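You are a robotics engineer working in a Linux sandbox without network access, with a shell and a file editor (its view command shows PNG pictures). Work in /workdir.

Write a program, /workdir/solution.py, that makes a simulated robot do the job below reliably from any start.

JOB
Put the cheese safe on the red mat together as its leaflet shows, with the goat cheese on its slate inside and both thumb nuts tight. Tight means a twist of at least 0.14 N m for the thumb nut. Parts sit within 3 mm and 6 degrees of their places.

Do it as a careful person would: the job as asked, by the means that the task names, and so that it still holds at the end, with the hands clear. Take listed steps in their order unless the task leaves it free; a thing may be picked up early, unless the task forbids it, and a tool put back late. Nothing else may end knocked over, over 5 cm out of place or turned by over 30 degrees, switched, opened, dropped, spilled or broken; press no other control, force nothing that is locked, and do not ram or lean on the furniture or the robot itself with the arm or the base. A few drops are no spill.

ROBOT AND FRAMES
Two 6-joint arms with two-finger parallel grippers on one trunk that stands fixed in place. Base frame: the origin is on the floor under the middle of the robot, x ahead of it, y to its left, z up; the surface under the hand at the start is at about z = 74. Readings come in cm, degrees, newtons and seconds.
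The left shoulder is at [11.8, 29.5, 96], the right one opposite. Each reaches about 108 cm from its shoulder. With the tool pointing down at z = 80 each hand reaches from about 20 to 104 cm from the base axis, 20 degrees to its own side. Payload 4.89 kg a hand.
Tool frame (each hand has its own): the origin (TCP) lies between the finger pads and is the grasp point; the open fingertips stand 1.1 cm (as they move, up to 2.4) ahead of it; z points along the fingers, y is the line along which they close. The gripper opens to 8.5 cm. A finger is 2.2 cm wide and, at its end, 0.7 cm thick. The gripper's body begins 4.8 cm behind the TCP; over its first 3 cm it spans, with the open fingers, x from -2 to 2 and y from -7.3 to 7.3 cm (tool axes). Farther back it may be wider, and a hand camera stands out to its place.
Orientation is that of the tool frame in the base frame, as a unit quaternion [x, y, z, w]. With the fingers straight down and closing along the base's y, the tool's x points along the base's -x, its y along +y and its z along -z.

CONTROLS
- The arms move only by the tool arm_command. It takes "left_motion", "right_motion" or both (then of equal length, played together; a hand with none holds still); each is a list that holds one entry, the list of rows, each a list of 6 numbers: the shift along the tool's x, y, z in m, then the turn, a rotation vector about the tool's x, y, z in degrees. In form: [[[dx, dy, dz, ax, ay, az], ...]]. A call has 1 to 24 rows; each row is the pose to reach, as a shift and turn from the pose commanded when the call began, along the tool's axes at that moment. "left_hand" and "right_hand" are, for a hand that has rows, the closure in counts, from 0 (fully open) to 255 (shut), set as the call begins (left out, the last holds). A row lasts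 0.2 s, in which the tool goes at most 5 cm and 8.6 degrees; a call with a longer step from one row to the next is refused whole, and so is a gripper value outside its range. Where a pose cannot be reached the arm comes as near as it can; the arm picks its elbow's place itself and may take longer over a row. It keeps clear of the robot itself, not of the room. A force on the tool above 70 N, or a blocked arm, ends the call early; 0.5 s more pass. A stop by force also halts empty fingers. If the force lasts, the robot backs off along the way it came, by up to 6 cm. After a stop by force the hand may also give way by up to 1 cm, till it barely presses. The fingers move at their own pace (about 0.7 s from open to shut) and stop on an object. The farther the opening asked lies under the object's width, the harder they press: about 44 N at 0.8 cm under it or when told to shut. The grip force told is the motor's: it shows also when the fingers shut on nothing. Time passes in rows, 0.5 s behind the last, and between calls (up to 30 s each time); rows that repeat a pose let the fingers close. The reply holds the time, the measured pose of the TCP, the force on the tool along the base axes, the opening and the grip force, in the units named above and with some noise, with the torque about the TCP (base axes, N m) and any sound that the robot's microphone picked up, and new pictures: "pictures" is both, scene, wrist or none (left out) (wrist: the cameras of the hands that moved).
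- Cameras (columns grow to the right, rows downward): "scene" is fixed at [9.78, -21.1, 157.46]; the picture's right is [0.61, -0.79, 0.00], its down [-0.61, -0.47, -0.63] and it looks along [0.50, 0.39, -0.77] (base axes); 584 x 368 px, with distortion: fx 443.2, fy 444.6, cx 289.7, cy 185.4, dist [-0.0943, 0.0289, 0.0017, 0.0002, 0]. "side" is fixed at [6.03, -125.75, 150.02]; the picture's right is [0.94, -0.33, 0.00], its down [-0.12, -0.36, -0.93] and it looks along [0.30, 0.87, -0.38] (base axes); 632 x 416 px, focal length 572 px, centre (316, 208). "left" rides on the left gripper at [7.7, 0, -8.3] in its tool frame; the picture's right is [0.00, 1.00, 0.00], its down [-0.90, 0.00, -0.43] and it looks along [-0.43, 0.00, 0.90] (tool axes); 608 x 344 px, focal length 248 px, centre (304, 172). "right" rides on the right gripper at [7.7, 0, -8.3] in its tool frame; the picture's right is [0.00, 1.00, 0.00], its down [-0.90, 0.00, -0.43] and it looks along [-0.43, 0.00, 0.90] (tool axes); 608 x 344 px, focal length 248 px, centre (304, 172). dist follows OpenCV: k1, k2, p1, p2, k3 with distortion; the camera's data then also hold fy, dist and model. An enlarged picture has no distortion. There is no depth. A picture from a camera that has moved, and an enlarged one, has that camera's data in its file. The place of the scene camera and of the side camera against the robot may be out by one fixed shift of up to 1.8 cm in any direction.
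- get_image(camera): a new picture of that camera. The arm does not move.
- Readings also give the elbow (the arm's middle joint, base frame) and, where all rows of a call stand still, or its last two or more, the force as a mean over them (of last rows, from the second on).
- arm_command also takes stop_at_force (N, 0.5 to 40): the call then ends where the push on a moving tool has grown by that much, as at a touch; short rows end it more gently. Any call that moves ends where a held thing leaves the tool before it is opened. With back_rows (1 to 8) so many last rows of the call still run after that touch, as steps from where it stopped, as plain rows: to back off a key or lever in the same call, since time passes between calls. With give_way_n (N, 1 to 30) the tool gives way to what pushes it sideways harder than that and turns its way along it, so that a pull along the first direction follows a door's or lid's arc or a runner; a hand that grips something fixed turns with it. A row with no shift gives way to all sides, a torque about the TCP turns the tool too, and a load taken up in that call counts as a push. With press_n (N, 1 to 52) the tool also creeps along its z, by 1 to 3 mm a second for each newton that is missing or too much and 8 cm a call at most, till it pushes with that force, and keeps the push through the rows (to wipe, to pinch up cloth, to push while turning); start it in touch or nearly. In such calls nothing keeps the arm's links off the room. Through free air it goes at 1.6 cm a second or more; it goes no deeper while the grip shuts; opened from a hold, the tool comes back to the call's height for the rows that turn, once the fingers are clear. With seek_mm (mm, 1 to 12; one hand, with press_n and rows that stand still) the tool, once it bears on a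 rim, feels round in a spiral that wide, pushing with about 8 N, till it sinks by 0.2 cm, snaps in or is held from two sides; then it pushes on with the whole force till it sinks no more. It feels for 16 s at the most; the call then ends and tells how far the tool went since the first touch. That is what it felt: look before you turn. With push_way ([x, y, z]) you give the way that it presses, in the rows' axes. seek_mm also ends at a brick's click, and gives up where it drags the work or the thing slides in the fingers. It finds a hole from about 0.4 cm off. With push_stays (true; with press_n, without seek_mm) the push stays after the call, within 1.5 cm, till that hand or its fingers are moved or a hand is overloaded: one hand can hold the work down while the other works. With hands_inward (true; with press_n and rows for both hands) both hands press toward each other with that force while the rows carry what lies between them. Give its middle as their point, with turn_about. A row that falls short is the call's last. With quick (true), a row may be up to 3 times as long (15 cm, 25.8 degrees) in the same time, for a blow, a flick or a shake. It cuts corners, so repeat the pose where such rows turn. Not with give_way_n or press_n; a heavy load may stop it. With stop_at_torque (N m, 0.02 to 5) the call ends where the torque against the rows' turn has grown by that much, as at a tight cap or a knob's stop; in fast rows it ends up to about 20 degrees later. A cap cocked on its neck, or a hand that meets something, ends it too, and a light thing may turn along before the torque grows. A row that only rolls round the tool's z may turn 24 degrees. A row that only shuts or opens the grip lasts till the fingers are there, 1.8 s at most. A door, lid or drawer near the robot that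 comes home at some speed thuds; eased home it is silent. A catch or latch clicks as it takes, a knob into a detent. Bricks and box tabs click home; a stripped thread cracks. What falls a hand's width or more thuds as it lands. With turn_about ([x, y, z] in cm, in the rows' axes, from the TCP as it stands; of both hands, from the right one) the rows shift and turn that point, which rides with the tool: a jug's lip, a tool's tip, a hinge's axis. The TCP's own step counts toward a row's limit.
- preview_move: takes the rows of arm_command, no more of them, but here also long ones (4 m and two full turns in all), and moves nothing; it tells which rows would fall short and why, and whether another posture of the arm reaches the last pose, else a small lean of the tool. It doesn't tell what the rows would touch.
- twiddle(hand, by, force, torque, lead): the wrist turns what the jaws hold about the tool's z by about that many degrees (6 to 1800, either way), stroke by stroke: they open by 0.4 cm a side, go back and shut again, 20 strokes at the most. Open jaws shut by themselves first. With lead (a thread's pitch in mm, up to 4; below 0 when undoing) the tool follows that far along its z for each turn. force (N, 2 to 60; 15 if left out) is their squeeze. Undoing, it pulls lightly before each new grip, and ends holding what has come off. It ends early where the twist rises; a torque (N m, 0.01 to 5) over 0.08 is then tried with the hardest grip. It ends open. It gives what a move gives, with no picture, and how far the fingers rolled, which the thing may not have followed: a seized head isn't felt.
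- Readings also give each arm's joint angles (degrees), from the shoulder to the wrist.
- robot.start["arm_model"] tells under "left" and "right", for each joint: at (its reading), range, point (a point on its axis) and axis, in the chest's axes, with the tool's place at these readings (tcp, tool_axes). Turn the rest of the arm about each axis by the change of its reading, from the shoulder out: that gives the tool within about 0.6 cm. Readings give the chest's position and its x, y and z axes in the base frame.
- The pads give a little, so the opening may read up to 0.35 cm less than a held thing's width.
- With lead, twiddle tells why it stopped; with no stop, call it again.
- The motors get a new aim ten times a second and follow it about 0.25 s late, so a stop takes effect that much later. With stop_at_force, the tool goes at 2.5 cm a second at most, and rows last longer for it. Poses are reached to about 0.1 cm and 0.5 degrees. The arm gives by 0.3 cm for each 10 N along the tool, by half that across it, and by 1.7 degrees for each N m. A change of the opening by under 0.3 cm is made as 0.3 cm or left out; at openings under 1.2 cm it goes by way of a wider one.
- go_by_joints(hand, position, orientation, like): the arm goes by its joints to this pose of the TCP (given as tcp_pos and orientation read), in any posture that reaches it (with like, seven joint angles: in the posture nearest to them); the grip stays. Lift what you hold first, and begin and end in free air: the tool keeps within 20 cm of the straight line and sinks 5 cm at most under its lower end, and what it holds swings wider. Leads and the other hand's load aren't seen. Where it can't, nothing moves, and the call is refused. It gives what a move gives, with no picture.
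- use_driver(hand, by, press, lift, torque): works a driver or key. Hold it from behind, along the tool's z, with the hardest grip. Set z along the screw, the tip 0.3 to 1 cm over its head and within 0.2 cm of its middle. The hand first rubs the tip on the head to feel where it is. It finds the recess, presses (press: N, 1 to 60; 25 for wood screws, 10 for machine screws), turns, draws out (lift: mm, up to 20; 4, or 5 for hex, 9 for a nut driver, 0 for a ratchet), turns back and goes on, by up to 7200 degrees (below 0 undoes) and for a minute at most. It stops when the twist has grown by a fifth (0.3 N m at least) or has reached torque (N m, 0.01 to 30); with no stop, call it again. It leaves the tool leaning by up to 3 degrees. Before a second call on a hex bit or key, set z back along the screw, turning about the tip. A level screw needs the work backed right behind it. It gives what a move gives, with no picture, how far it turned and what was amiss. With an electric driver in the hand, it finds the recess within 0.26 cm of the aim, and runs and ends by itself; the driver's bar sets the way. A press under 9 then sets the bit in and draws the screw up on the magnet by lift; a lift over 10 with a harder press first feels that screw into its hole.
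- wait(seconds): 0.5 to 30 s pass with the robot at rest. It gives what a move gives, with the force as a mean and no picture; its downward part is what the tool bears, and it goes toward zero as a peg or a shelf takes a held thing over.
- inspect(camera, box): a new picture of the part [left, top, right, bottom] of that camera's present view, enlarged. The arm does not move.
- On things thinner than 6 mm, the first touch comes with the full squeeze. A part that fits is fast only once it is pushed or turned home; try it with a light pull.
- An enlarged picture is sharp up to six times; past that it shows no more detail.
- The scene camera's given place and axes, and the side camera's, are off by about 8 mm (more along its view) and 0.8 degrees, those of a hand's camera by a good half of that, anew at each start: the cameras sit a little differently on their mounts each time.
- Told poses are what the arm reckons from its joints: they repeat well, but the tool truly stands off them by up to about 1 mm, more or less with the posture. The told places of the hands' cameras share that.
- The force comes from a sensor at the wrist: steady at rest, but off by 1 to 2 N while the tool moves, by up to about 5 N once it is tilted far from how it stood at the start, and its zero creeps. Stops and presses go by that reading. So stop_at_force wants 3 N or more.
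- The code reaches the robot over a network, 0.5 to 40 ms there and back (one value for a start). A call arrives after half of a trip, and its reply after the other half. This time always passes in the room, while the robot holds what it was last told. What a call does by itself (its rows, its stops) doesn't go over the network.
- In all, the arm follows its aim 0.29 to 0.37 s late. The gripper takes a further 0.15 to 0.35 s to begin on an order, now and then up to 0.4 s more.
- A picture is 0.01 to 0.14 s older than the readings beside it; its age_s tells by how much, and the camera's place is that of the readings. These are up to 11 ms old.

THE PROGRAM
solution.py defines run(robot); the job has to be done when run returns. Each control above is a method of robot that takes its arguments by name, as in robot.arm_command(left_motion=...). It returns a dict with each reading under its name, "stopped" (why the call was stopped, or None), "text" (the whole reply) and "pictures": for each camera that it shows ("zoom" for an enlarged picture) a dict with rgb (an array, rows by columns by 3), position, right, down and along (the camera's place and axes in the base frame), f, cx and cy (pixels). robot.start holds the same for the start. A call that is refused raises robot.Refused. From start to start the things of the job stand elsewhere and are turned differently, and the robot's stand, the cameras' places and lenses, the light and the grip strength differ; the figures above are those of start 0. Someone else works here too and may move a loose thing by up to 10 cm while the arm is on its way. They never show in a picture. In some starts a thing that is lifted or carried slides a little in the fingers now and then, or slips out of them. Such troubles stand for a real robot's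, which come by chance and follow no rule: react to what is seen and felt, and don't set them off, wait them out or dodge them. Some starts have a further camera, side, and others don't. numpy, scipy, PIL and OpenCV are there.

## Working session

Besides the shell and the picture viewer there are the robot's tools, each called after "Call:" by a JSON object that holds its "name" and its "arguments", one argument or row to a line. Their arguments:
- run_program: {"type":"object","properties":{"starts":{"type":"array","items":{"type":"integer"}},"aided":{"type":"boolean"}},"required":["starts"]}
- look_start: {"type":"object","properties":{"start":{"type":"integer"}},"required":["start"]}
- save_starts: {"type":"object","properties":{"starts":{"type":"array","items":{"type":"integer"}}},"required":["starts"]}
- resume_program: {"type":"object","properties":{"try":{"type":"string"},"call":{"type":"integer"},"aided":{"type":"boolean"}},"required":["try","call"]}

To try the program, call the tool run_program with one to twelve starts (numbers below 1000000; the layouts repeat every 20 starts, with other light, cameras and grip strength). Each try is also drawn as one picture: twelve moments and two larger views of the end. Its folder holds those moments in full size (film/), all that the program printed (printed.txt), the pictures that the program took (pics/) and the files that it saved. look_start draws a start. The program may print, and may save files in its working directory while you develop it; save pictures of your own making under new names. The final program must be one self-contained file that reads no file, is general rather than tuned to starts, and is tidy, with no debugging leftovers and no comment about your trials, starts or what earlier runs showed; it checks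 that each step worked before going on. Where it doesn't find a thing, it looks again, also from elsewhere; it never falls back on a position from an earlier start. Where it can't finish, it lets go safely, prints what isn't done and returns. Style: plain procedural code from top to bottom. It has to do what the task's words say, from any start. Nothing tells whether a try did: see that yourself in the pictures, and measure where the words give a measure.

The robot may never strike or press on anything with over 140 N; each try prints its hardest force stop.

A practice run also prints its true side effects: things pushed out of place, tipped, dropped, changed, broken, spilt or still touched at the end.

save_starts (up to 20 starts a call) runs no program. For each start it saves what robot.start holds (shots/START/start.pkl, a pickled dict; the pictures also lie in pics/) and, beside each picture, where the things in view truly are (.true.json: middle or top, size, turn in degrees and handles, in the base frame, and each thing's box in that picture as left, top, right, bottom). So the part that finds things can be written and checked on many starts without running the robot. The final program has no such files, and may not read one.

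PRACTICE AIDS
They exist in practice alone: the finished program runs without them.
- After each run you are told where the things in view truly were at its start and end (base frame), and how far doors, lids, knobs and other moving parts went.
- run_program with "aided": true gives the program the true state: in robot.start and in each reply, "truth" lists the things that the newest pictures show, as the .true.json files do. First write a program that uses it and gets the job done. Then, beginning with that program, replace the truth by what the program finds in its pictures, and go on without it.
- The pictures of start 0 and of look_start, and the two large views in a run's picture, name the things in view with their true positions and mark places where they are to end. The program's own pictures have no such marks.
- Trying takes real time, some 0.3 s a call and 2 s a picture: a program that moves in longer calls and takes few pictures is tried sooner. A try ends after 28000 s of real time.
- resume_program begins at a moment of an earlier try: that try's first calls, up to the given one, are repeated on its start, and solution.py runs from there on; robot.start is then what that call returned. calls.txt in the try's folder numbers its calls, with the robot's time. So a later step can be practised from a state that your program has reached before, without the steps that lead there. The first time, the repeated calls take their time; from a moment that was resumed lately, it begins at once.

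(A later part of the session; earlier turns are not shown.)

Call:
{"name": "run_program", "arguments": {
  "starts": [60,61,62,63,64,65,66,67]
}}

```text
start 60: the program ran to its end; ended at 1219 s after 479 calls; force stops 0; side effects: none; picture: runs/060_start60/film.png
truly, at the start (base frame, cm): cheese safe frame middle [59.1, 4.6, 79.7], turned -97.0 degrees; cheese slate middle [72.5, 7.5, 74.6], turned 19.0 degrees; goat cheese box middle [67.3, 25.4, 75.4], turned 100.0 degrees; gauze panel middle [42.4, 21.6, 78.7], turned -90.0 degrees; gauze panel middle [46.6, 21.6, 78.7], turned -90.0 degrees; gauze panel middle [50.8, 21.6, 78.7], turned -90.0 degrees; gauze panel middle [55.0, 21.6, 78.7], turned -90.0 degrees; cheese safe roof middle [39.5, -4.3, 75.6], turned -142.0 degrees; thumb nut middle [42.5, 10.0, 74.8], turned 132.0 degrees; thumb nut middle [71.2, -3.4, 74.8], turned 21.0 degrees; small valve middle [57.0, 40.0, 77.7], turned -40.0 degrees; small valve middle [51.0, 40.0, 77.7], turned -125.0 degrees; transformer cover middle [68.0, 38.5, 76.3], turned -90.0 degrees; valve amplifier middle [57.5, 55.0, 78.3], turned -90.0 degrees; short valve holder middle [54.0, 40.0, 74.8], turned -90.0 degrees; control knob middle [57.5, 33.7, 74.9], turned -130.0 degrees
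truly, at the end (base frame, cm): cheese safe frame middle [59.1, 4.6, 79.7], turned -98.0 degrees; cheese slate middle [59.1, 4.6, 75.4], turned -8.0 degrees; goat cheese box middle [59.1, 4.6, 77.5], turned 123.0 degrees; gauze panel middle [58.4, -0.6, 79.4], turned -8.0 degrees; gauze panel middle [59.8, 9.8, 79.4], turned -8.0 degrees; gauze panel middle [64.3, 3.9, 79.4], turned -98.0 degrees; gauze panel middle [53.9, 5.3, 79.4], turned -98.0 degrees; cheese safe roof middle [59.1, 4.6, 85.4], turned -98.0 degrees; thumb nut middle [54.5, 10.7, 85.5], turned 133.0 degrees; thumb nut middle [63.7, -1.5, 85.5], turned -105.0 degrees; small valve middle [51.0, 40.0, 77.7], turned -125.0 degrees; grinding ring middle [52.0, -55.0, 74.9], turned -90.0 degrees; small valve middle [57.0, 40.0, 77.7], turned -40.0 degrees; grinder spindle middle [57.0, -45.0, 80.7], turned -90.0 degrees; valve amplifier middle [57.5, 55.0, 78.3], turned -90.0 degrees; short valve holder middle [54.0, 40.0, 74.8], turned -90.0 degrees
1214 The cheese safe is together and both thumb nuts are tight.

start 61: the program ran to its end; ended at 1201 s after 449 calls; force stops 0; side effects: none; picture: runs/060_start61/film.png
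truly, at the start (base frame, cm): cheese safe frame middle [62.1, -2.0, 79.7], turned -85.0 degrees; cheese slate middle [67.4, -27.7, 74.6], turned -142.0 degrees; goat cheese box middle [70.2, -18.1, 75.4], turned -33.0 degrees; gauze panel middle [54.1, 16.2, 78.7], turned -104.0 degrees; gauze panel middle [58.2, 15.2, 78.7], turned -104.0 degrees; gauze panel middle [62.2, 14.2, 78.7], turned -104.0 degrees; gauze panel middle [66.3, 13.2, 78.7], turned -104.0 degrees; cheese safe roof middle [51.8, -19.0, 75.6], turned -160.0 degrees; thumb nut middle [63.3, -15.5, 74.8], turned -63.0 degrees; thumb nut middle [35.0, 7.0, 74.8], turned -9.0 degrees; grinder body middle [64.0, -38.5, 78.3], turned -90.0 degrees; grinder spring middle [54.0, -33.5, 75.0], turned -90.0 degrees; panel holder middle [60.2, 14.7, 74.8], turned -104.0 degrees; small valve middle [51.0, 35.0, 77.7], turned -125.0 degrees; control knob middle [51.0, 28.7, 74.9], turned -30.0 degrees; small valve middle [57.0, 35.0, 77.7], turned -40.0 degrees
truly, at the end (base frame, cm): cheese safe frame middle [62.3, -1.9, 79.7], turned -89.0 degrees; cheese slate middle [62.3, -1.9, 75.4], turned 1.0 degrees; goat cheese box middle [62.3, -2.0, 77.5], turned -42.0 degrees; gauze panel middle [62.4, -7.2, 79.4], turned -179.0 degrees; gauze panel middle [62.2, 3.3, 79.4], turned 1.0 degrees; gauze panel middle [67.5, -1.8, 79.4], turned -89.0 degrees; gauze panel middle [57.1, -2.1, 79.4], turned 91.0 degrees; cheese safe roof middle [62.3, -2.0, 85.4], turned -179.0 degrees; thumb nut middle [67.8, -7.2, 85.5], turned -125.0 degrees; thumb nut middle [56.8, 3.3, 85.5], turned 9.0 degrees; small valve middle [51.0, 35.0, 77.7], turned -125.0 degrees; grinding cone middle [52.0, -40.0, 74.9], turned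 -90.0 degrees; valve amplifier middle [57.5, 50.0, 78.3], turned -90.0 degrees; grinder spindle middle [57.0, -50.0, 80.7], turned -90.0 degrees; grinding ring middle [52.0, -60.0, 74.9], turned -90.0 degrees; small valve middle [57.0, 35.0, 77.7], turned -40.0 degrees
1196 The cheese safe is together and both thumb nuts are tight.

start 62: the program ran to its end; ended at 1172 s after 466 calls; force stops 0; side effects: none; picture: runs/060_start62/film.png
truly, at the start (base frame, cm): cheese safe frame middle [61.2, 6.0, 79.7], turned -88.0 degrees; cheese slate middle [67.3, -25.2, 74.6], turned -178.0 degrees; goat cheese box middle [72.2, 3.3, 75.4], turned 76.0 degrees; gauze panel middle [55.0, 21.8, 78.7], turned -77.0 degrees; gauze panel middle [59.0, 22.8, 78.7], turned -77.0 degrees; gauze panel middle [63.1, 23.7, 78.7], turned -77.0 degrees; gauze panel middle [67.2, 24.7, 78.7], turned -77.0 degrees; cheese safe roof middle [55.0, -15.4, 75.6], turned -171.0 degrees; thumb nut middle [47.5, 3.1, 74.8], turned -98.0 degrees; thumb nut middle [42.7, 14.8, 74.8], turned -163.0 degrees; transformer cover middle [68.0, 38.5, 76.3], turned -90.0 degrees; small valve middle [57.0, 40.0, 77.7], turned -40.0 degrees; valve amplifier middle [57.5, 55.0, 78.3], turned -90.0 degrees; small valve middle [51.0, 40.0, 77.7], turned -125.0 degrees; short valve holder middle [54.0, 40.0, 74.8], turned -90.0 degrees; control knob middle [57.5, 33.7, 74.9], turned -130.0 degrees
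truly, at the end (base frame, cm): cheese safe frame middle [61.7, 6.5, 79.7], turned -96.0 degrees; cheese slate middle [61.7, 6.4, 75.4], turned -96.0 degrees; goat cheese box middle [61.8, 6.4, 77.5], turned 90.0 degrees; gauze panel middle [66.9, 5.9, 79.4], turned -96.0 degrees; gauze panel middle [62.2, 11.7, 79.4], turned -6.0 degrees; gauze panel middle [61.2, 1.3, 79.4], turned -6.0 degrees; gauze panel middle [56.5, 7.0, 79.4], turned -96.0 degrees; cheese safe roof middle [61.7, 6.4, 85.4], turned 174.0 degrees; thumb nut middle [56.9, 12.4, 85.5], turned -157.0 degrees; thumb nut middle [66.5, 0.5, 85.5], turned -163.0 degrees; small valve middle [51.0, 40.0, 77.7], turned -125.0 degrees; grinding ring middle [52.0, -55.0, 74.9], turned -90.0 degrees; small valve middle [57.0, 40.0, 77.7], turned -40.0 degrees; grinder spindle middle [57.0, -45.0, 80.7], turned -90.0 degrees; valve amplifier middle [57.5, 55.0, 78.3], turned -90.0 degrees; short valve holder middle [54.0, 40.0, 74.8], turned -90.0 degrees
1167 The cheese safe is together and both thumb nuts are tight.

start 63: the program ran to its end; ended at 1720 s after 672 calls; force stops 0; side effects: none; picture: runs/060_start63/film.png
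truly, at the start (base frame, cm): cheese safe frame middle [70.2, -4.5, 79.7], turned 170.0 degrees; cheese slate middle [74.0, -31.8, 74.6], turned 170.0 degrees; goat cheese box middle [73.1, -18.5, 75.4], turned -124.0 degrees; gauze panel middle [59.8, 13.0, 78.7], turned -94.0 degrees; gauze panel middle [63.9, 12.7, 78.7], turned -94.0 degrees; gauze panel middle [68.1, 12.4, 78.7], turned -94.0 degrees; gauze panel middle [72.3, 12.2, 78.7], turned -94.0 degrees; cheese safe roof middle [56.7, -25.9, 75.6], turned 48.0 degrees; thumb nut middle [59.7, -7.9, 74.8], turned -118.0 degrees; thumb nut middle [44.7, -9.1, 74.8], turned 41.0 degrees; transformer cover middle [73.0, 28.5, 76.3], turned -90.0 degrees; small valve middle [62.0, 30.0, 77.7], turned -40.0 degrees; small valve middle [56.0, 30.0, 77.7], turned -125.0 degrees; control knob middle [62.5, 23.7, 74.9], turned -130.0 degrees; short valve holder middle [59.0, 30.0, 74.8], turned -90.0 degrees; valve amplifier middle [62.5, 45.0, 78.3], turned -90.0 degrees
truly, at the end (base frame, cm): cheese safe frame middle [70.1, -4.5, 79.7], turned 169.0 degrees; cheese slate middle [70.1, -4.5, 75.4], turned 169.0 degrees; goat cheese box middle [70.1, -4.5, 77.5], turned -176.0 degrees; gauze panel middle [64.9, -3.5, 79.4], turned -101.0 degrees; gauze panel middle [69.1, -9.7, 79.4], turned 169.0 degrees; gauze panel middle [75.3, -5.5, 79.4], turned -101.0 degrees; gauze panel middle [71.1, 0.7, 79.4], turned -11.0 degrees; cheese safe roof middle [70.0, -4.4, 85.4], turned -11.0 degrees; thumb nut middle [76.4, -0.2, 85.5], turned -81.0 degrees; thumb nut middle [63.8, -8.8, 85.5], turned -7.0 degrees; grinding cone middle [57.0, -45.0, 74.9], turned -90.0 degrees; small valve middle [56.0, 30.0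, 77.7], turned -125.0 degrees; valve amplifier middle [62.5, 45.0, 78.3], turned -90.0 degrees; grinder spring middle [59.0, -38.5, 75.0], turned -90.0 degrees; grinder spindle middle [62.0, -55.0, 80.7], turned -90.0 degrees; grinding ring middle [57.0, -65.0, 74.9], turned -90.0 degrees
368 STOP 367.7 stopped in row 4 (left hand): the held thing left the tool; the commanded pose is now the measured one [72.38, 12.07, 93.58]
368 Setback: the panel slipped out of the fingers
811 Setback: the roof is not where it seemed to be
1242 Setback: there is no room for the hand over the thumb nut
1714 The cheese safe is together and both thumb nuts are tight.

start 64: the program ran to its end; ended at 1224 s after 481 calls; force stops 0; side effects: none; picture: runs/060_start64/film.png
truly, at the start (base frame, cm): cheese safe frame middle [60.2, -0.1, 79.7], turned -102.0 degrees; cheese slate middle [69.5, -21.1, 74.6], turned 34.0 degrees; goat cheese box middle [67.2, -11.8, 75.4], turned -180.0 degrees; gauze panel middle [44.5, 15.7, 78.7], turned -93.0 degrees; gauze panel middle [48.7, 15.5, 78.7], turned -93.0 degrees; gauze panel middle [52.9, 15.3, 78.7], turned -93.0 degrees; gauze panel middle [57.0, 15.1, 78.7], turned -93.0 degrees; cheese safe roof middle [51.1, -17.8, 75.6], turned -23.0 degrees; thumb nut middle [41.7, -6.2, 74.8], turned -112.0 degrees; thumb nut middle [74.3, 6.5, 74.8], turned 73.0 degrees; grinder body middle [64.0, -38.5, 78.3], turned -90.0 degrees; grinder spring middle [54.0, -33.5, 75.0], turned -90.0 degrees; panel holder middle [50.8, 15.4, 74.8], turned -93.0 degrees; grinding cone middle [52.0, -40.0, 74.9], turned -90.0 degrees; small valve middle [51.0, 35.0, 77.7], turned -125.0 degrees; small valve middle [57.0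, 35.0, 77.7], turned -40.0 degrees
truly, at the end (base frame, cm): cheese safe frame middle [60.1, 0.2, 79.7], turned -105.0 degrees; cheese slate middle [60.1, 0.2, 75.4], turned 75.0 degrees; goat cheese box middle [60.2, 0.2, 77.5], turned -175.0 degrees; gauze panel middle [58.8, -4.9, 79.4], turned 165.0 degrees; gauze panel middle [65.2, -1.1, 79.4], turned -105.0 degrees; gauze panel middle [55.0, 1.6, 79.4], turned -105.0 degrees; gauze panel middle [61.5, 5.3, 79.4], turned -15.0 degrees; cheese safe roof middle [60.2, 0.1, 85.4], turned -15.0 degrees; thumb nut middle [56.3, 6.8, 85.5], turned -98.0 degrees; thumb nut middle [64.0, -6.4, 85.5], turned 68.0 degrees; small valve middle [51.0, 35.0, 77.7], turned -125.0 degrees; grinding cone middle [52.0, -40.0, 74.9], turned -90.0 degrees; valve amplifier middle [57.5, 50.0, 78.3], turned -90.0 degrees; grinder spindle middle [57.0, -50.0, 80.7], turned -90.0 degrees; grinding ring middle [52.0, -60.0, 74.9], turned -90.0 degrees; small valve middle [57.0, 35.0, 77.7], turned -40.0 degrees
1219 The cheese safe is together and both thumb nuts are tight.

start 65: the program ran to its end; ended at 2059 s after 847 calls; force stops 0; side effects: none; picture: runs/060_start65/film.png
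truly, at the start (base frame, cm): cheese safe frame middle [55.8, 5.3, 79.7], turned -96.0 degrees; cheese slate middle [71.2, -27.4, 74.6], turned 86.0 degrees; goat cheese box middle [64.6, -9.8, 75.4], turned -130.0 degrees; gauze panel middle [49.4, 23.8, 78.7], turned -101.0 degrees; gauze panel middle [53.6, 23.0, 78.7], turned -101.0 degrees; gauze panel middle [57.7, 22.2, 78.7], turned -101.0 degrees; gauze panel middle [61.8, 21.4, 78.7], turned -101.0 degrees; cheese safe roof middle [39.9, -19.0, 75.6], turned 70.0 degrees; thumb nut middle [66.0, 1.2, 74.8], turned 59.0 degrees; thumb nut middle [71.1, 8.7, 74.8], turned -75.0 degrees; grinder body middle [64.0, -33.5, 78.3], turned -90.0 degrees; small valve middle [57.0, 40.0, 77.7], turned -40.0 degrees; transformer cover middle [68.0, 38.5, 76.3], turned -90.0 degrees; grinder spring middle [54.0, -28.5, 75.0], turned -90.0 degrees; small valve middle [51.0, 40.0, 77.7], turned -125.0 degrees; grinding cone middle [52.0, -35.0, 74.9], turned -90.0 degrees
truly, at the end (base frame, cm): cheese safe frame middle [55.7, 5.3, 79.7], turned -98.0 degrees; cheese slate middle [55.7, 5.3, 75.4], turned 82.0 degrees; goat cheese box middle [55.7, 5.1, 77.5], turned -129.0 degrees; gauze panel middle [60.9, 4.6, 79.4], turned 82.0 degrees; gauze panel middle [56.5, 10.5, 79.4], turned 172.0 degrees; gauze panel middle [50.5, 6.0, 79.4], turned 82.0 degrees; gauze panel middle [54.9, 0.1, 79.4], turned 172.0 degrees; cheese safe roof middle [55.7, 5.3, 85.4], turned 82.0 degrees; thumb nut middle [51.1, 11.4, 85.5], turned -54.0 degrees; thumb nut middle [60.3, -0.8, 85.5], turned -85.0 degrees; small valve middle [51.0, 40.0, 77.7], turned -125.0 degrees; grinding ring middle [52.0, -55.0, 74.9], turned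 -90.0 degrees; small valve middle [57.0, 40.0, 77.7], turned -40.0 degrees; grinder spindle middle [57.0, -45.0, 80.7], turned -90.0 degrees; valve amplifier middle [57.5, 55.0, 78.3], turned -90.0 degrees; short valve holder middle [54.0, 40.0, 74.8], turned -90.0 degrees
150 STOP 149.5 stopped in row 6 (right hand): the held thing left the tool; the commanded pose is now the measured one [71.23, -27.36, 77.73]
150 Setback: the slate slipped out of the fingers
250 SOUND 249.5 thud
250 STOP 249.5 stopped in row 4 (right hand): the held thing left the tool; the commanded pose is now the measured one [64.91, -13.6, 97.41]
250 Setback: the slate slipped out of the fingers
809 Setback: there is no room for the hand over the thumb nut
925 STOP 924.8 stopped in row 6 (left hand): the held thing left the tool; the commanded pose is now the measured one [71.1, 8.78, 78.21]
925 Setback: the thumb nut slipped out of the fingers
1049 STOP 1048.7 stopped in row 5 (left hand): the held thing left the tool; the commanded pose is now the measured one [66.77, 1.01, 88.33]
1049 Setback: the thumb nut slipped out of the fingers
1513 Setback: the left hand was stopped on its way
2055 The cheese safe is together and both thumb nuts are tight.

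start 66: the program ran to its end; ended at 1908 s after 746 calls; force stops 0; side effects: none; picture: runs/060_start66/film.png
truly, at the start (base frame, cm): cheese safe frame middle [51.8, -6.4, 79.7], turned -81.0 degrees; cheese slate middle [69.9, -24.5, 74.6], turned 33.0 degrees; goat cheese box middle [68.2, -2.0, 75.4], turned -160.0 degrees; gauze panel middle [55.1, 12.8, 78.7], turned -89.0 degrees; gauze panel middle [59.3, 12.9, 78.7], turned -89.0 degrees; gauze panel middle [63.5, 13.0, 78.7], turned -89.0 degrees; gauze panel middle [67.7, 13.1, 78.7], turned -89.0 degrees; cheese safe roof middle [53.1, -26.4, 75.6], turned 64.0 degrees; thumb nut middle [68.1, -9.5, 74.8], turned 148.0 degrees; thumb nut middle [39.4, -4.6, 74.8], turned -119.0 degrees; small valve middle [51.0, 30.0, 77.7], turned -125.0 degrees; small valve middle [57.0, 30.0, 77.7], turned -40.0 degrees; control knob middle [51.0, 23.7, 74.9], turned -30.0 degrees; control knob middle [57.5, 23.7, 74.9], turned -130.0 degrees; short valve holder middle [54.0, 30.0, 74.8], turned -90.0 degrees; transformer cover middle [68.0, 28.5, 76.3], turned -90.0 degrees
truly, at the end (base frame, cm): cheese safe frame middle [51.8, -6.5, 79.7], turned -82.0 degrees; cheese slate middle [51.9, -6.5, 75.4], turned 8.0 degrees; goat cheese box middle [51.9, -6.6, 77.5], turned 167.0 degrees; gauze panel middle [57.1, -5.8, 79.4], turned -82.0 degrees; gauze panel middle [51.2, -1.3, 79.4], turned 8.0 degrees; gauze panel middle [46.7, -7.2, 79.4], turned -82.0 degrees; gauze panel middle [52.5, -11.7, 79.4], turned 8.0 degrees; cheese safe roof middle [51.9, -6.6, 85.4], turned 98.0 degrees; thumb nut middle [57.9, -11.2, 85.5], turned 95.0 degrees; thumb nut middle [45.8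, -1.9, 85.5], turned 80.0 degrees; grinding cone middle [52.0, -45.0, 74.9], turned -90.0 degrees; valve amplifier middle [57.5, 45.0, 78.3], turned -90.0 degrees; small valve middle [51.0, 30.0, 77.7], turned -125.0 degrees; grinder spindle middle [57.0, -55.0, 80.7], turned -90.0 degrees; grinder spring middle [54.0, -38.5, 75.0], turned -90.0 degrees; grinder body middle [64.0, -43.5, 78.3], turned -90.0 degrees
149 Setback: the slate is not where it seemed to be
744 STOP 743.5 stopped in row 6 (right hand): the held thing left the tool; the commanded pose is now the measured one [68.07, -9.58, 78.22]
744 Setback: the thumb nut slipped out of the fingers
870 SOUND 869.9 thud
870 STOP 869.9 stopped in row 10 (right hand): the held thing left the tool; the commanded pose is now the measured one [39.14, 12.33, 90.66]
870 Setback: the thumb nut slipped out of the fingers
1339 STOP 1339.4 stopped in row 5 (left hand): the held thing left the tool; the commanded pose is now the measured one [39.54, 4.76, 88.87]
1339 Setback: the thumb nut slipped out of the fingers
1902 The cheese safe is together and both thumb nuts are tight.

start 67: the program ran to its end; ended at 1299 s after 524 calls; force stops 0; side effects: none; picture: runs/060_start67/film.png
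truly, at the start (base frame, cm): cheese safe frame middle [59.4, -1.7, 79.7], turned 164.0 degrees; cheese slate middle [64.8, -20.0, 74.6], turned 76.0 degrees; goat cheese box middle [72.2, -9.8, 75.4], turned -44.0 degrees; gauze panel middle [48.5, 16.4, 78.7], turned -75.0 degrees; gauze panel middle [52.5, 17.5, 78.7], turned -75.0 degrees; gauze panel middle [56.6, 18.6, 78.7], turned -75.0 degrees; gauze panel middle [60.6, 19.8, 78.7], turned -75.0 degrees; cheese safe roof middle [43.7, -20.7, 75.6], turned 23.0 degrees; thumb nut middle [47.8, 3.7, 74.8], turned 90.0 degrees; thumb nut middle [39.6, 22.8, 74.8], turned -21.0 degrees; small valve middle [57.0, 35.0, 77.7], turned -40.0 degrees; transformer cover middle [68.0, 33.5, 76.3], turned -90.0 degrees; small valve middle [51.0, 35.0, 77.7], turned -125.0 degrees; control knob middle [57.5, 28.7, 74.9], turned -130.0 degrees; control knob middle [51.0, 28.7, 74.9], turned -30.0 degrees; short valve holder middle [54.0, 35.0, 74.8], turned -90.0 degrees
truly, at the end (base frame, cm): cheese safe frame middle [60.1, -1.7, 79.7], turned 161.0 degrees; cheese slate middle [60.2, -1.6, 75.4], turned 71.0 degrees; goat cheese box middle [60.3, -1.3, 77.5], turned -97.0 degrees; gauze panel middle [55.2, 0.1, 79.4], turned -109.0 degrees; gauze panel middle [61.8, 3.3, 79.4], turned -19.0 degrees; gauze panel middle [58.5, -6.6, 79.4], turned -19.0 degrees; gauze panel middle [65.1, -3.4, 79.4], turned -109.0 degrees; cheese safe roof middle [60.1, -1.7, 85.4], turned -19.0 degrees; thumb nut middle [53.2, -5.0, 85.5], turned 50.0 degrees; thumb nut middle [67.0, 1.7, 85.5], turned -32.0 degrees; small valve middle [51.0, 35.0, 77.7], turned -125.0 degrees; grinding cone middle [52.0, -40.0, 74.9], turned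 -90.0 degrees; valve amplifier middle [57.5, 50.0, 78.3], turned -90.0 degrees; grinder spindle middle [57.0, -50.0, 80.7], turned -90.0 degrees; grinding ring middle [52.0, -60.0, 74.9], turned -90.0 degrees; small valve middle [57.0, 35.0, 77.7], turned -40.0 degrees
581 SOUND 581.2 thud
581 STOP 581.2 stopped in row 8 (right hand): the held thing left the tool; the commanded pose is now the measured one [43.67, -20.68, 93.89]
581 Setback: the roof slipped out of the fingers
1294 The cheese safe is together and both thumb nuts are tight.
```

```bash
cd /workdir; for s in 67 62 65; do echo == $s; grep -n "sits\|over stud\|twiddle\|^tip\|Setback\|roof" runs/060_start$s/log.txt | cut -c1-210 | tail -42; done
```

```text
== 67
103:  [051 t=657 roof 0.98/0.98 n=84 [ 44.02 -22.03  74.01   0.12   0.04  38.04]]
104:  [052 t=676 roof 0.85/0.84 n=161 [ 62.37  -2.74  87.36   0.06   0.23 -16.11]]
105:  [053 t=676 roof 0.85/0.84 n=161 [ 62.37  -2.74  87.36   0.06   0.23 -16.11]]
109:  [055 t=707 roof 0.92/0.92 n=191 [ 59.21  -1.83  83.87   0.04  -0.   164.5 ]]
110:  [056 t=707 roof 0.94/0.94 n=188 [ 59.21  -1.82  83.87   0.33   0.15 164.49]]
111:sits roof [-0.   -0.01  0.    0.13 -0.19 -0.01] 0.94
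117:  [060 t=739 roof 0.97/0.97 n=148 [ 59.22  -1.8   83.86   0.02  -0.   164.53]]
121:tip [0.02 0.09 0.  ] 1.0
124:over stud [-0.03  0.04  1.21  0.19  0.25 -0.3 ]
125:  [064 t=764 roof 0.92/0.91 n=187 [ 59.2   -1.82  83.89   0.01   0.01 164.48]]
129:sits thumb nut [-0.01 -0.1   0.59  0.09 -0.01  0.  ] 0.92
133:twiddle {'by': 1800, 'force': 15, 'torque': 0.06, 'lead': 1.0} None 1050.0 7 [  52.54   -5.64   88.     -0.99    0.14 -124.82]
134:twiddle {'by': 1800, 'force': 15, 'torque': 0.06, 'lead': 1.0} None 900.0 6 [  52.54   -5.66   87.8    -0.7     0.56 -124.56]
135:twiddle {'by': 1800, 'force': 15, 'torque': 0.06, 'lead': 1.0} the twist at the wrist rose to the torque asked for 199.0 4 [52.53 -5.66 87.79  0.46  0.92 23.9 ]
136:twiddle {'by': 200, 'torque': 0.2} the twist at the wrist rose to the torque asked for 0.0 2 [52.52 -5.67 87.79  0.34  0.92 15.29]
137:  [070 t=973 roof 0.83/0.82 n=109 [ 59.06  -1.98  83.86  -0.    -0.   164.03]]
138:  [071 t=982 roof 0.95/0.95 n=209 [ 59.14  -1.95  83.9    0.01   0.02 164.16]]
140:sits thumb nut [-0.01 -0.09  0.02 -0.21  0.01  0.  ] 0.85
146:  [076 t=1021 roof 0.97/0.96 n=100 [ 59.27  -1.77  83.81   0.     0.01 163.99]]
150:tip [-0.05 -0.09  0.  ] 1.0
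153:over stud [ 0.1   0.03  1.11  0.23  0.43 -0.15]
156:  [081 t=1027 roof 0.99/0.99 n=95 [ 59.29  -1.79  83.8    0.     0.01 164.02]]
160:tip [-0.05 -0.06  0.  ] 1.0
163:over stud [0.11 0.01 1.02 0.1  1.39 0.24]
166:  [086 t=1035 roof 0.99/0.99 n=99 [ 59.28  -1.79  83.82   0.     0.02 164.01]]
170:tip [-0.07 -0.08 -0.  ] 1.0
173:over stud [ 0.09  0.02  1.11 -0.13  0.33 -0.12]
176:  [091 t=1040 roof 0.99/0.99 n=94 [ 59.29  -1.8   83.81   0.     0.01 163.95]]
180:tip [-0.06 -0.05  0.  ] 1.0
183:over stud [ 0.07 -0.05  1.01  0.09  1.39  0.35]
186:  [096 t=1053 roof 0.99/0.99 n=96 [ 59.3   -1.8   83.82   0.     0.02 163.98]]
190:tip [-0.06 -0.06  0.  ] 1.0
193:over stud [ 0.01 -0.01  1.14 -0.35  0.65 -0.19]
194:  [100 t=1077 roof 0.82/0.26 n=203 [ 60.    -1.61  83.81   0.    -0.01 161.77]]
198:sits thumb nut [-0.05  0.07  0.42 -0.1   0.25  0.  ] 0.96
202:twiddle {'by': 1800, 'force': 15, 'torque': 0.06, 'lead': 1.0} None 1060.0 7 [  66.9     1.69   87.91   -0.71    1.07 -177.82]
203:twiddle {'by': 1800, 'force': 15, 'torque': 0.06, 'lead': 1.0} None 900.0 6 [  66.97    1.64   87.78    0.18    1.24 -177.48]
204:twiddle {'by': 1800, 'force': 15, 'torque': 0.06, 'lead': 1.0} the twist at the wrist rose to the torque asked for 181.0 4 [ 66.96   1.68  87.76   0.92   0.11 -12.06]
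205:twiddle {'by': 200, 'torque': 0.2} the twist at the wrist rose to the torque asked for 0.0 2 [ 66.94   1.71  87.73   0.81  -0.   -23.18]
206:  [106 t=1284 roof 1.00/1.00 n=52 [ 60.09  -1.61  83.8    0.     0.   161.01]]
207:  [107 t=1294 roof 0.96/0.96 n=137 [ 60.11  -1.63  83.8    0.01  -0.02 160.97]]
209:sits thumb nut [0.08 0.06 0.02 0.   0.3  0.  ] 0.94
== 62
4:SURVEY 2 [ 61.12   5.97 -87.85] [('slate', [67.2, -25.2, 74.0, 0.0]), ('cheese', [72.0, 3.2, 74.0, 0.0]), ('panel', [55.0, 21.5, 74.5, 104.9]), ('panel', [59.0, 22.5, 74.5, 104.9]), ('panel', [67.0, 24.8, 74.
17:sits slate [ 0.03 -0.04 -0.03  0.29  0.16  0.21] 0.95
30:sits cheese [ 0.02 -0.    0.02 -0.07 -0.   -0.  ] 0.85
43:sits panel [ 0.02  0.03  0.   -0.26  0.03  0.18] 0.78
56:sits panel [ 0.03 -0.03 -0.01 -0.02  0.03  0.14] 0.86
69:sits panel [-0.04  0.    0.02 -0.13  0.15 -0.28] 0.78
89:sits panel [-0.03  0.    0.   -0.13  0.07  0.27] 0.76
90:grip roof right [ 55.   -15.5   74.     7.91] roll -7 clear 3.0 lean 0
91:  [045 t=564 roof 0.93/0.92 n=128 [ 54.91 -15.48  74.05  -0.04   0.22   8.38]]
92:  [046 t=569 roof 0.99/0.99 n=85 [ 54.94 -15.45  74.04  -0.09   0.07   8.36]]
93:  [047 t=589 roof 0.85/0.84 n=210 [64.46  5.98 87.39 -0.23  0.14  1.49]]
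94:  [048 t=589 roof 0.85/0.84 n=210 [64.46  5.98 87.39 -0.23  0.14  1.49]]
98:  [050 t=624 roof 0.89/0.89 n=222 [ 61.03   5.85  83.87  -0.03   0.04 -88.78]]
99:  [051 t=624 roof 0.90/0.90 n=206 [ 61.02   5.84  83.87  -0.13   0.34 -88.79]]
100:sits roof [ 0.01  0.    0.01 -0.26  0.13 -0.01] 0.9
106:  [055 t=661 roof 0.94/0.94 n=110 [ 61.1    5.99  83.83   0.     0.01 -88.84]]
110:tip [-0.03  0.05  0.  ] 0.90625
113:over stud [-0.01  0.02  1.22  0.48 -0.51 -0.2 ]
114:  [059 t=692 roof 0.92/0.92 n=188 [ 61.17   5.95  83.85  -0.02   0.   -88.96]]
118:sits thumb nut [-0.04 -0.13  0.62  0.36 -0.1   0.  ] 0.91
122:twiddle {'by': 1800, 'force': 15, 'torque': 0.06, 'lead': 1.0} None 1060.0 7 [  66.53    0.43   88.11   -0.36    1.08 -179.31]
123:twiddle {'by': 1800, 'force': 15, 'torque': 0.06, 'lead': 1.0} None 900.0 6 [  66.55    0.45   88.02    0.54   -0.   -179.66]
124:twiddle {'by': 1800, 'force': 15, 'torque': 0.06, 'lead': 1.0} the twist at the wrist rose to the torque asked for 203.0 4 [ 66.52   0.46  88.06   0.69  -0.35 -27.07]
125:twiddle {'by': 200, 'torque': 0.2} the twist at the wrist rose to the torque asked for 9.0 2 [ 66.52   0.46  88.07   0.58  -0.47 -38.9 ]
126:  [065 t=888 roof 0.33/0.18 n=85 [ 61.88   6.33  83.81   0.    -0.   -92.39]]
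127:  [066 t=888 roof 0.91/0.90 n=80 [ 61.81   6.34  83.82   0.    -0.   -95.67]]
128:  [067 t=898 roof 0.93/0.93 n=177 [ 61.76   6.33  83.84  -0.04   0.01 -95.69]]
130:sits thumb nut [-0.09 -0.07 -0.04  0.04 -0.08 -0.  ] 0.92
136:  [072 t=931 roof 0.93/0.93 n=151 [ 61.78   6.34  83.85  -0.02   0.   -95.72]]
140:tip [-0.01 -0.01  0.  ] 0.96875
143:over stud [ 0.04  0.04  1.16 -0.11  0.53  0.13]
144:  [076 t=952 roof 0.86/0.86 n=160 [ 61.79   6.34  83.85  -0.01   0.01 -95.71]]
148:sits thumb nut [-0.03  0.02  0.59  0.06  0.07  0.  ] 0.9
152:twiddle {'by': 1800, 'force': 15, 'torque': 0.06, 'lead': 1.0} None 1050.0 7 [  56.87   12.37   87.9     0.33   -0.17 -165.75]
153:twiddle {'by': 1800, 'force': 15, 'torque': 0.06, 'lead': 1.0} None 900.0 6 [  56.83   12.4    87.71    0.5    -1.34 -165.86]
154:twiddle {'by': 1800, 'force': 15, 'torque': 0.06, 'lead': 1.0} the twist at the wrist rose to the torque asked for 203.0 4 [ 56.79  12.4   87.67  -0.57  -0.92 -14.25]
155:twiddle {'by': 200, 'torque': 0.2} the twist at the wrist rose to the torque asked for 9.0 2 [ 56.78  12.4   87.66  -0.23  -1.05 -32.41]
156:  [082 t=1158 roof 0.91/0.91 n=67 [ 61.68   6.41  83.82  -0.    -0.   -95.78]]
157:  [083 t=1167 roof 0.94/0.94 n=155 [ 61.7    6.39  83.82  -0.01   0.01 -95.74]]
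159:sits thumb nut [-0.05  0.03 -0.03 -0.15 -0.06  0.  ] 0.84
== 65
144:Setback: the thumb nut slipped out of the fingers
145:  [074 t=937 roof 0.99/0.97 n=68 [ 55.77   5.35  83.8   -0.    -0.   -95.82]]
148:  [075 t=976 roof 0.91/0.68 n=196 [ 55.53   5.37  83.92   0.01   0.   -95.83]]
152:sits thumb nut [-0.05  0.41 -0.09 -0.07  0.03  0.  ] 0.18
153:  [079 t=986 roof 0.96/0.96 n=223 [ 55.54   5.36  83.9    0.01  -0.02 -95.85]]
157:sits thumb nut [ 0.01 -0.38  0.69  0.13 -0.03 -0.  ] 0.21
162:Setback: the thumb nut slipped out of the fingers
163:  [083 t=1061 roof 1.00/1.00 n=69 [ 55.76   5.31  83.8    0.    -0.   -95.77]]
166:  [084 t=1097 roof 0.92/0.68 n=190 [ 55.52   5.38  83.91   0.02   0.02 -95.86]]
170:sits thumb nut [-0.   -0.04  0.12  0.04  0.1  -0.  ] 0.27
171:  [088 t=1108 roof 0.99/0.99 n=225 [ 55.53   5.38  83.9   -0.    -0.01 -95.87]]
175:sits thumb nut [ 0.41  0.02  0.46  0.03  0.04 -0.  ] 0.23
184:  [095 t=1180 roof 0.98/0.98 n=92 [ 55.74   5.34  83.82   0.01   0.01 -95.93]]
188:tip [ 0. -0.  0.] 1.0
191:over stud [ 0.06 -0.03  1.14 -0.46 -0.25  0.09]
192:  [099 t=1208 roof 0.94/0.94 n=185 [ 55.8    5.25  83.82  -0.01   0.01 -96.41]]
196:sits thumb nut [-0.04 -0.08  0.62  0.44  0.02  0.  ] 0.92
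200:twiddle {'by': 1800, 'force': 15, 'torque': 0.06, 'lead': 1.0} None 1050.0 7 [  60.34   -0.84   87.9    -0.71    0.71 -126.76]
201:twiddle {'by': 1800, 'force': 15, 'torque': 0.06, 'lead': 1.0} None 900.0 6 [  60.29   -0.76   87.72    0.28   -0.14 -126.61]
202:twiddle {'by': 1800, 'force': 15, 'torque': 0.06, 'lead': 1.0} the twist at the wrist rose to the torque asked for 203.0 4 [60.26 -0.76 87.69  0.12 -0.35 21.56]
203:twiddle {'by': 200, 'torque': 0.2} the twist at the wrist rose to the torque asked for 0.0 2 [60.26 -0.76 87.7   0.   -0.34 15.29]
204:  [105 t=1421 roof 0.85/0.84 n=109 [ 55.59   5.25  83.89   0.     0.   -97.45]]
205:  [106 t=1430 roof 0.97/0.97 n=223 [ 55.64   5.27  83.88   0.01  -0.   -97.36]]
207:sits thumb nut [-0.06 -0.11 -0.02  0.48  0.11  0.  ] 0.93
213:Setback: the left hand was stopped on its way
214:  [108 t=1525 roof 0.97/0.97 n=65 [ 55.84   5.21  83.8   -0.    -0.   -97.36]]
217:  [109 t=1564 roof 0.96/0.96 n=142 [ 55.83   5.21  83.82   0.01   0.01 -97.42]]
221:sits thumb nut [ 0.01 -0.02 -0.09  0.24  0.04  0.  ] 0.23
222:  [113 t=1574 roof 0.98/0.98 n=202 [ 55.85   5.21  83.8    0.    -0.01 -97.41]]
226:sits thumb nut [ 0.03 -0.01  0.26 -0.1  -0.02 -0.  ] 0.34
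241:  [120 t=1821 roof 0.96/0.96 n=148 [ 55.85   5.17  83.81  -0.02   0.01 -97.43]]
245:tip [-0.02  0.01 -0.  ] 1.0
248:over stud [ 0.03  0.01  1.25  0.12  0.14 -0.19]
249:  [124 t=1844 roof 0.93/0.93 n=168 [ 55.84   5.19  83.81   0.     0.01 -97.36]]
253:sits thumb nut [-0.01  0.01  0.59 -0.02  0.22  0.  ] 0.9
257:twiddle {'by': 1800, 'force': 15, 'torque': 0.06, 'lead': 1.0} None 1050.0 7 [  51.16   11.38   87.94    0.17   -1.18 -166.78]
258:twiddle {'by': 1800, 'force': 15, 'torque': 0.06, 'lead': 1.0} None 900.0 6 [  51.19   11.46   87.68   -0.17   -0.5  -166.67]
259:twiddle {'by': 1800, 'force': 15, 'torque': 0.06, 'lead': 1.0} the twist at the wrist rose to the torque asked for 203.0 4 [ 51.19  11.48  87.65  -0.69   0.11 -10.67]
260:twiddle {'by': 200, 'torque': 0.2} the twist at the wrist rose to the torque asked for 1.0 2 [ 51.2   11.48  87.66  -0.58   0.12 -17.95]
261:  [130 t=2046 roof 0.88/0.84 n=56 [ 55.82   5.31  83.8   -0.     0.   -98.  ]]
262:  [131 t=2055 roof 0.96/0.96 n=157 [ 55.8    5.3   83.8   -0.     0.01 -98.17]]
264:sits thumb nut [-0.01  0.   -0.02  0.04 -0.01 -0.  ] 0.89
```

```bash
cd /workdir; sed -n 141,198p runs/060_start67/log.txt | cut -c1-170; awk '$2>1018 && $2<1080' runs/060_start67/calls.txt | tr '\n' ';'
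```

```text
grip thumb nut left [39.5 23.  74.   0. ] roll -1 clear 3.0 lean 0
  [073 t=997 thumb nut 1.00/1.00 n=83 [39.53 22.93 74.08  0.05 -0.24  0.  ]]
  [074 t=1002 thumb nut 0.98/0.98 n=82 [39.53 22.92 74.04 -0.04  0.31  0.  ]]
  [075 t=1021 thumb nut 0.96/0.96 n=136 [ 65.9    1.86  88.87  -0.26  -0.9  -15.79]]
in hand [-0.03  0.02  0.08 -0.04 -0.84 -0.  ] 0.96
  [076 t=1021 roof 0.97/0.96 n=100 [ 59.27  -1.77  83.81   0.     0.01 163.99]]
  [077 t=1023 thumb nut 0.88/0.88 n=68 [ 65.93   1.97  87.57   0.02  -0.62 -16.14]]
in hand [-0.11  0.02  0.24 -0.01 -1.39  0.  ] 0.88
  [078 t=1023 stud tip 1.00/1.00 n=32 [ 65.97   1.87  85.41  -0.01   0.   -16.01]]
tip [-0.05 -0.09  0.  ] 1.0
  [079 t=1025 thumb nut 0.93/0.91 n=68 [ 66.07   1.88  85.77   0.28   0.4  -16.16]]
in hand [-0.05  0.01  0.1  -0.04 -0.8  -0.  ] 0.93
over stud [ 0.1   0.03  1.11  0.23  0.43 -0.15]
  [080 t=1027 thumb nut 0.96/0.96 n=136 [ 66.02   1.9   88.66  -0.14   0.21 -15.81]]
in hand [-0.04  0.01  0.09 -0.06 -0.8  -0.  ] 0.96
  [081 t=1027 roof 0.99/0.99 n=95 [ 59.29  -1.79  83.8    0.     0.01 164.02]]
  [082 t=1029 thumb nut 0.81/0.81 n=68 [ 65.88   1.94  87.64  -0.24  -0.7  -15.8 ]]
in hand [-0.15  0.02  0.31 -0.05 -1.69  0.  ] 0.81
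  [083 t=1029 stud tip 1.00/1.00 n=32 [ 65.98   1.9   85.4   -0.01   0.   -15.98]]
tip [-0.05 -0.06  0.  ] 1.0
  [084 t=1032 thumb nut 0.94/0.93 n=68 [ 66.09   1.88  85.66   0.28   1.37 -15.74]]
in hand [-0.08  0.01  0.14 -0.07 -0.57 -0.  ] 0.94
over stud [0.11 0.01 1.02 0.1  1.39 0.24]
  [085 t=1035 thumb nut 0.96/0.95 n=136 [ 66.07   1.89  88.59   0.16  -0.32 -16.1 ]]
in hand [-0.01  0.02  0.06 -0.09 -0.85 -0.  ] 0.96
  [086 t=1035 roof 0.99/0.99 n=99 [ 59.28  -1.79  83.82   0.     0.02 164.01]]
  [087 t=1036 thumb nut 0.87/0.87 n=68 [ 65.88   1.92  87.63  -0.34  -0.49 -16.12]]
in hand [-0.11  0.02  0.22 -0.06 -1.24  0.  ] 0.87
  [088 t=1036 stud tip 1.00/1.00 n=32 [ 65.94   1.87  85.42  -0.01   0.   -15.99]]
tip [-0.07 -0.08 -0.  ] 1.0
  [089 t=1038 thumb nut 0.91/0.90 n=68 [ 66.04   1.87  85.78  -0.09   0.35 -16.11]]
in hand [-0.04  0.01  0.09 -0.09 -0.82 -0.  ] 0.91
over stud [ 0.09  0.02  1.11 -0.13  0.33 -0.12]
  [090 t=1040 thumb nut 0.95/0.95 n=136 [ 65.94   1.84  88.68   0.32   0.07 -15.62]]
in hand [-0.04  0.01  0.09 -0.11 -0.84 -0.  ] 0.95
  [091 t=1040 roof 0.99/0.99 n=94 [ 59.29  -1.8   83.81   0.     0.01 163.95]]
  [092 t=1042 thumb nut 0.79/0.79 n=68 [ 65.91   2.04  87.68  -0.26  -0.63 -16.1 ]]
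in hand [-0.15  0.02  0.32 -0.1  -1.76  0.  ] 0.79
  [093 t=1042 stud tip 1.00/1.00 n=32 [ 65.97   1.89  85.41  -0.01   0.   -16.05]]
tip [-0.06 -0.05  0.  ] 1.0
  [094 t=1050 thumb nut 0.94/0.94 n=68 [ 66.03   1.82  85.67   0.27   1.37 -15.69]]
in hand [-0.07  0.01  0.14 -0.12 -0.57 -0.  ] 0.94
over stud [ 0.07 -0.05  1.01  0.09  1.39  0.35]
  [095 t=1053 thumb nut 0.97/0.97 n=136 [ 66.03   1.95  88.58  -0.39  -0.3  -16.22]]
in hand [-0.04  0.01  0.09 -0.14 -0.86 -0.  ] 0.97
  [096 t=1053 roof 0.99/0.99 n=96 [ 59.3   -1.8   83.82   0.     0.02 163.98]]
  [097 t=1055 thumb nut 0.87/0.87 n=68 [ 65.92   1.92  87.58  -0.02  -0.54 -15.86]]
in hand [-0.11  0.02  0.23 -0.1  -1.3   0.  ] 0.87
  [098 t=1055 stud tip 1.00/1.00 n=32 [ 65.98   1.88  85.42  -0.01   0.   -16.02]]
tip [-0.06 -0.06  0.  ] 1.0
  [099 t=1058 thumb nut 0.91/0.91 n=68 [ 65.99   1.87  85.81  -0.27   0.7  -16.21]]
in hand [-0.06  0.01  0.13 -0.12 -0.74 -0.  ] 0.91
over stud [ 0.01 -0.01  1.14 -0.35  0.65 -0.19]
  [100 t=1077 roof 0.82/0.26 n=203 [ 60.    -1.61  83.81   0.    -0.01 161.77]]
  [101 t=1077 thumb nut 0.59/0.39 n=83 [ 67.17   1.79  84.86  -0.26  -0.07 161.77]]
  [102 t=1077 thumb nut 0.96/0.95 n=82 [ 66.91   1.77  85.09  -0.37  -0.09 161.77]]
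  [103 t=1077 thumb nut 0.95/0.95 n=88 [ 66.84   1.8   85.17  -0.23  -0.   161.77]]
sits thumb nut [-0.05  0.07  0.42 -0.1   0.25  0.  ] 0.96
444 1021.4 s arm_command;445 1021.4 s get_image;446 1021.5 s inspect;447 1023.1 s arm_command;448 1023.2 s inspect;449 1024.8 s arm_command;450 1024.8 s inspect;451 1027.2 s arm_command;452 1027.2 s get_image;453 1027.2 s inspect;454 1028.9 s arm_command;455 1028.9 s inspect;456 1030.5 s arm_command;457 1032.2 s arm_command;458 1032.3 s inspect;459 1034.6 s arm_command;460 1034.7 s get_image;461 1034.7 s inspect;462 1036.3 s arm_command;463 1036.4 s inspect;464 1038.0 s arm_command;465 1038.0 s inspect;466 1040.3 s arm_command;467 1040.4 s get_image;468 1040.4 s inspect;469 1042.0 s arm_command;470 1042.1 s inspect;471 1043.6 s arm_command;472 1045.4 s arm_command;473 1047.1 s arm_command;474 1048.8 s arm_command;475 1050.5 s arm_command;476 1050.5 s inspect;477 1052.9 s arm_command;478 1052.9 s get_image;479 1053.0 s inspect;480 1054.6 s arm_command;481 1054.6 s inspect;482 1056.2 s arm_command;483 1058.0 s arm_command;484 1058.0 s inspect;485 1060.2 s arm_command;486 1062.5 s arm_command;487 1064.4 s arm_command;488 1065.9 s arm_command;489 1067.4 s arm_command;490 1069.3 s arm_command;491 1071.5 s arm_command;492 1071.5 s inspect;493 1072.8 s arm_command;494 1074.7 s arm_command;495 1076.6 s arm_command;496 1076.7 s inspect;497 1078.9 s arm_command;
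```

```bash
cd /workdir; grep -h "over stud" runs/060*/log.txt; python - <<'E'
import cv2,numpy as np,glob
d='/workdir/runs/060_start67/'
fs=[glob.glob(d+f'fit{n:03d}*.jpg')[0] for n in (79,84,89,94,99,63,77,97,98)]
ims=[cv2.imread(f)[:,:608] for f in fs]
cv2.imwrite('/tmp/a.jpg',np.vstack([np.hstack(ims[i:i+3]) for i in (0,3,6)]))
E
```

```text
over stud [-0.02  0.02  1.19  0.07  0.03 -0.24]
over stud [-0.03  0.    1.24  0.01  0.47 -0.11]
over stud [-0.05 -0.01  1.21 -0.2  -0.19 -0.  ]
over stud [ 0.01 -0.02  1.21  0.16  0.22 -0.11]
over stud [-0.01  0.02  1.22  0.48 -0.51 -0.2 ]
over stud [ 0.04  0.04  1.16 -0.11  0.53  0.13]
over stud [-0.01  0.02  1.22 -0.18  0.11 -0.  ]
over stud [-0.04 -0.02  1.3  -0.05  0.22 -0.03]
over stud [-0.02 -0.01  1.25  0.18 -0.23 -0.04]
over stud [ 0.01  0.    1.17 -0.15 -0.39  0.  ]
over stud [ 0.06 -0.03  1.14 -0.46 -0.25  0.09]
over stud [ 0.03  0.01  1.25  0.12  0.14 -0.19]
over stud [ 0.01  0.01  1.2   0.14 -0.05  0.05]
over stud [-0.06  0.05  1.25 -0.15  0.23 -0.05]
over stud [ 0.03 -0.02  1.27  0.07  0.22 -0.04]
over stud [-0.03  0.04  1.21  0.19  0.25 -0.3 ]
over stud [ 0.1   0.03  1.11  0.23  0.43 -0.15]
over stud [0.11 0.01 1.02 0.1  1.39 0.24]
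over stud [ 0.09  0.02  1.11 -0.13  0.33 -0.12]
over stud [ 0.07 -0.05  1.01  0.09  1.39  0.35]
over stud [ 0.01 -0.01  1.14 -0.35  0.65 -0.19]
```

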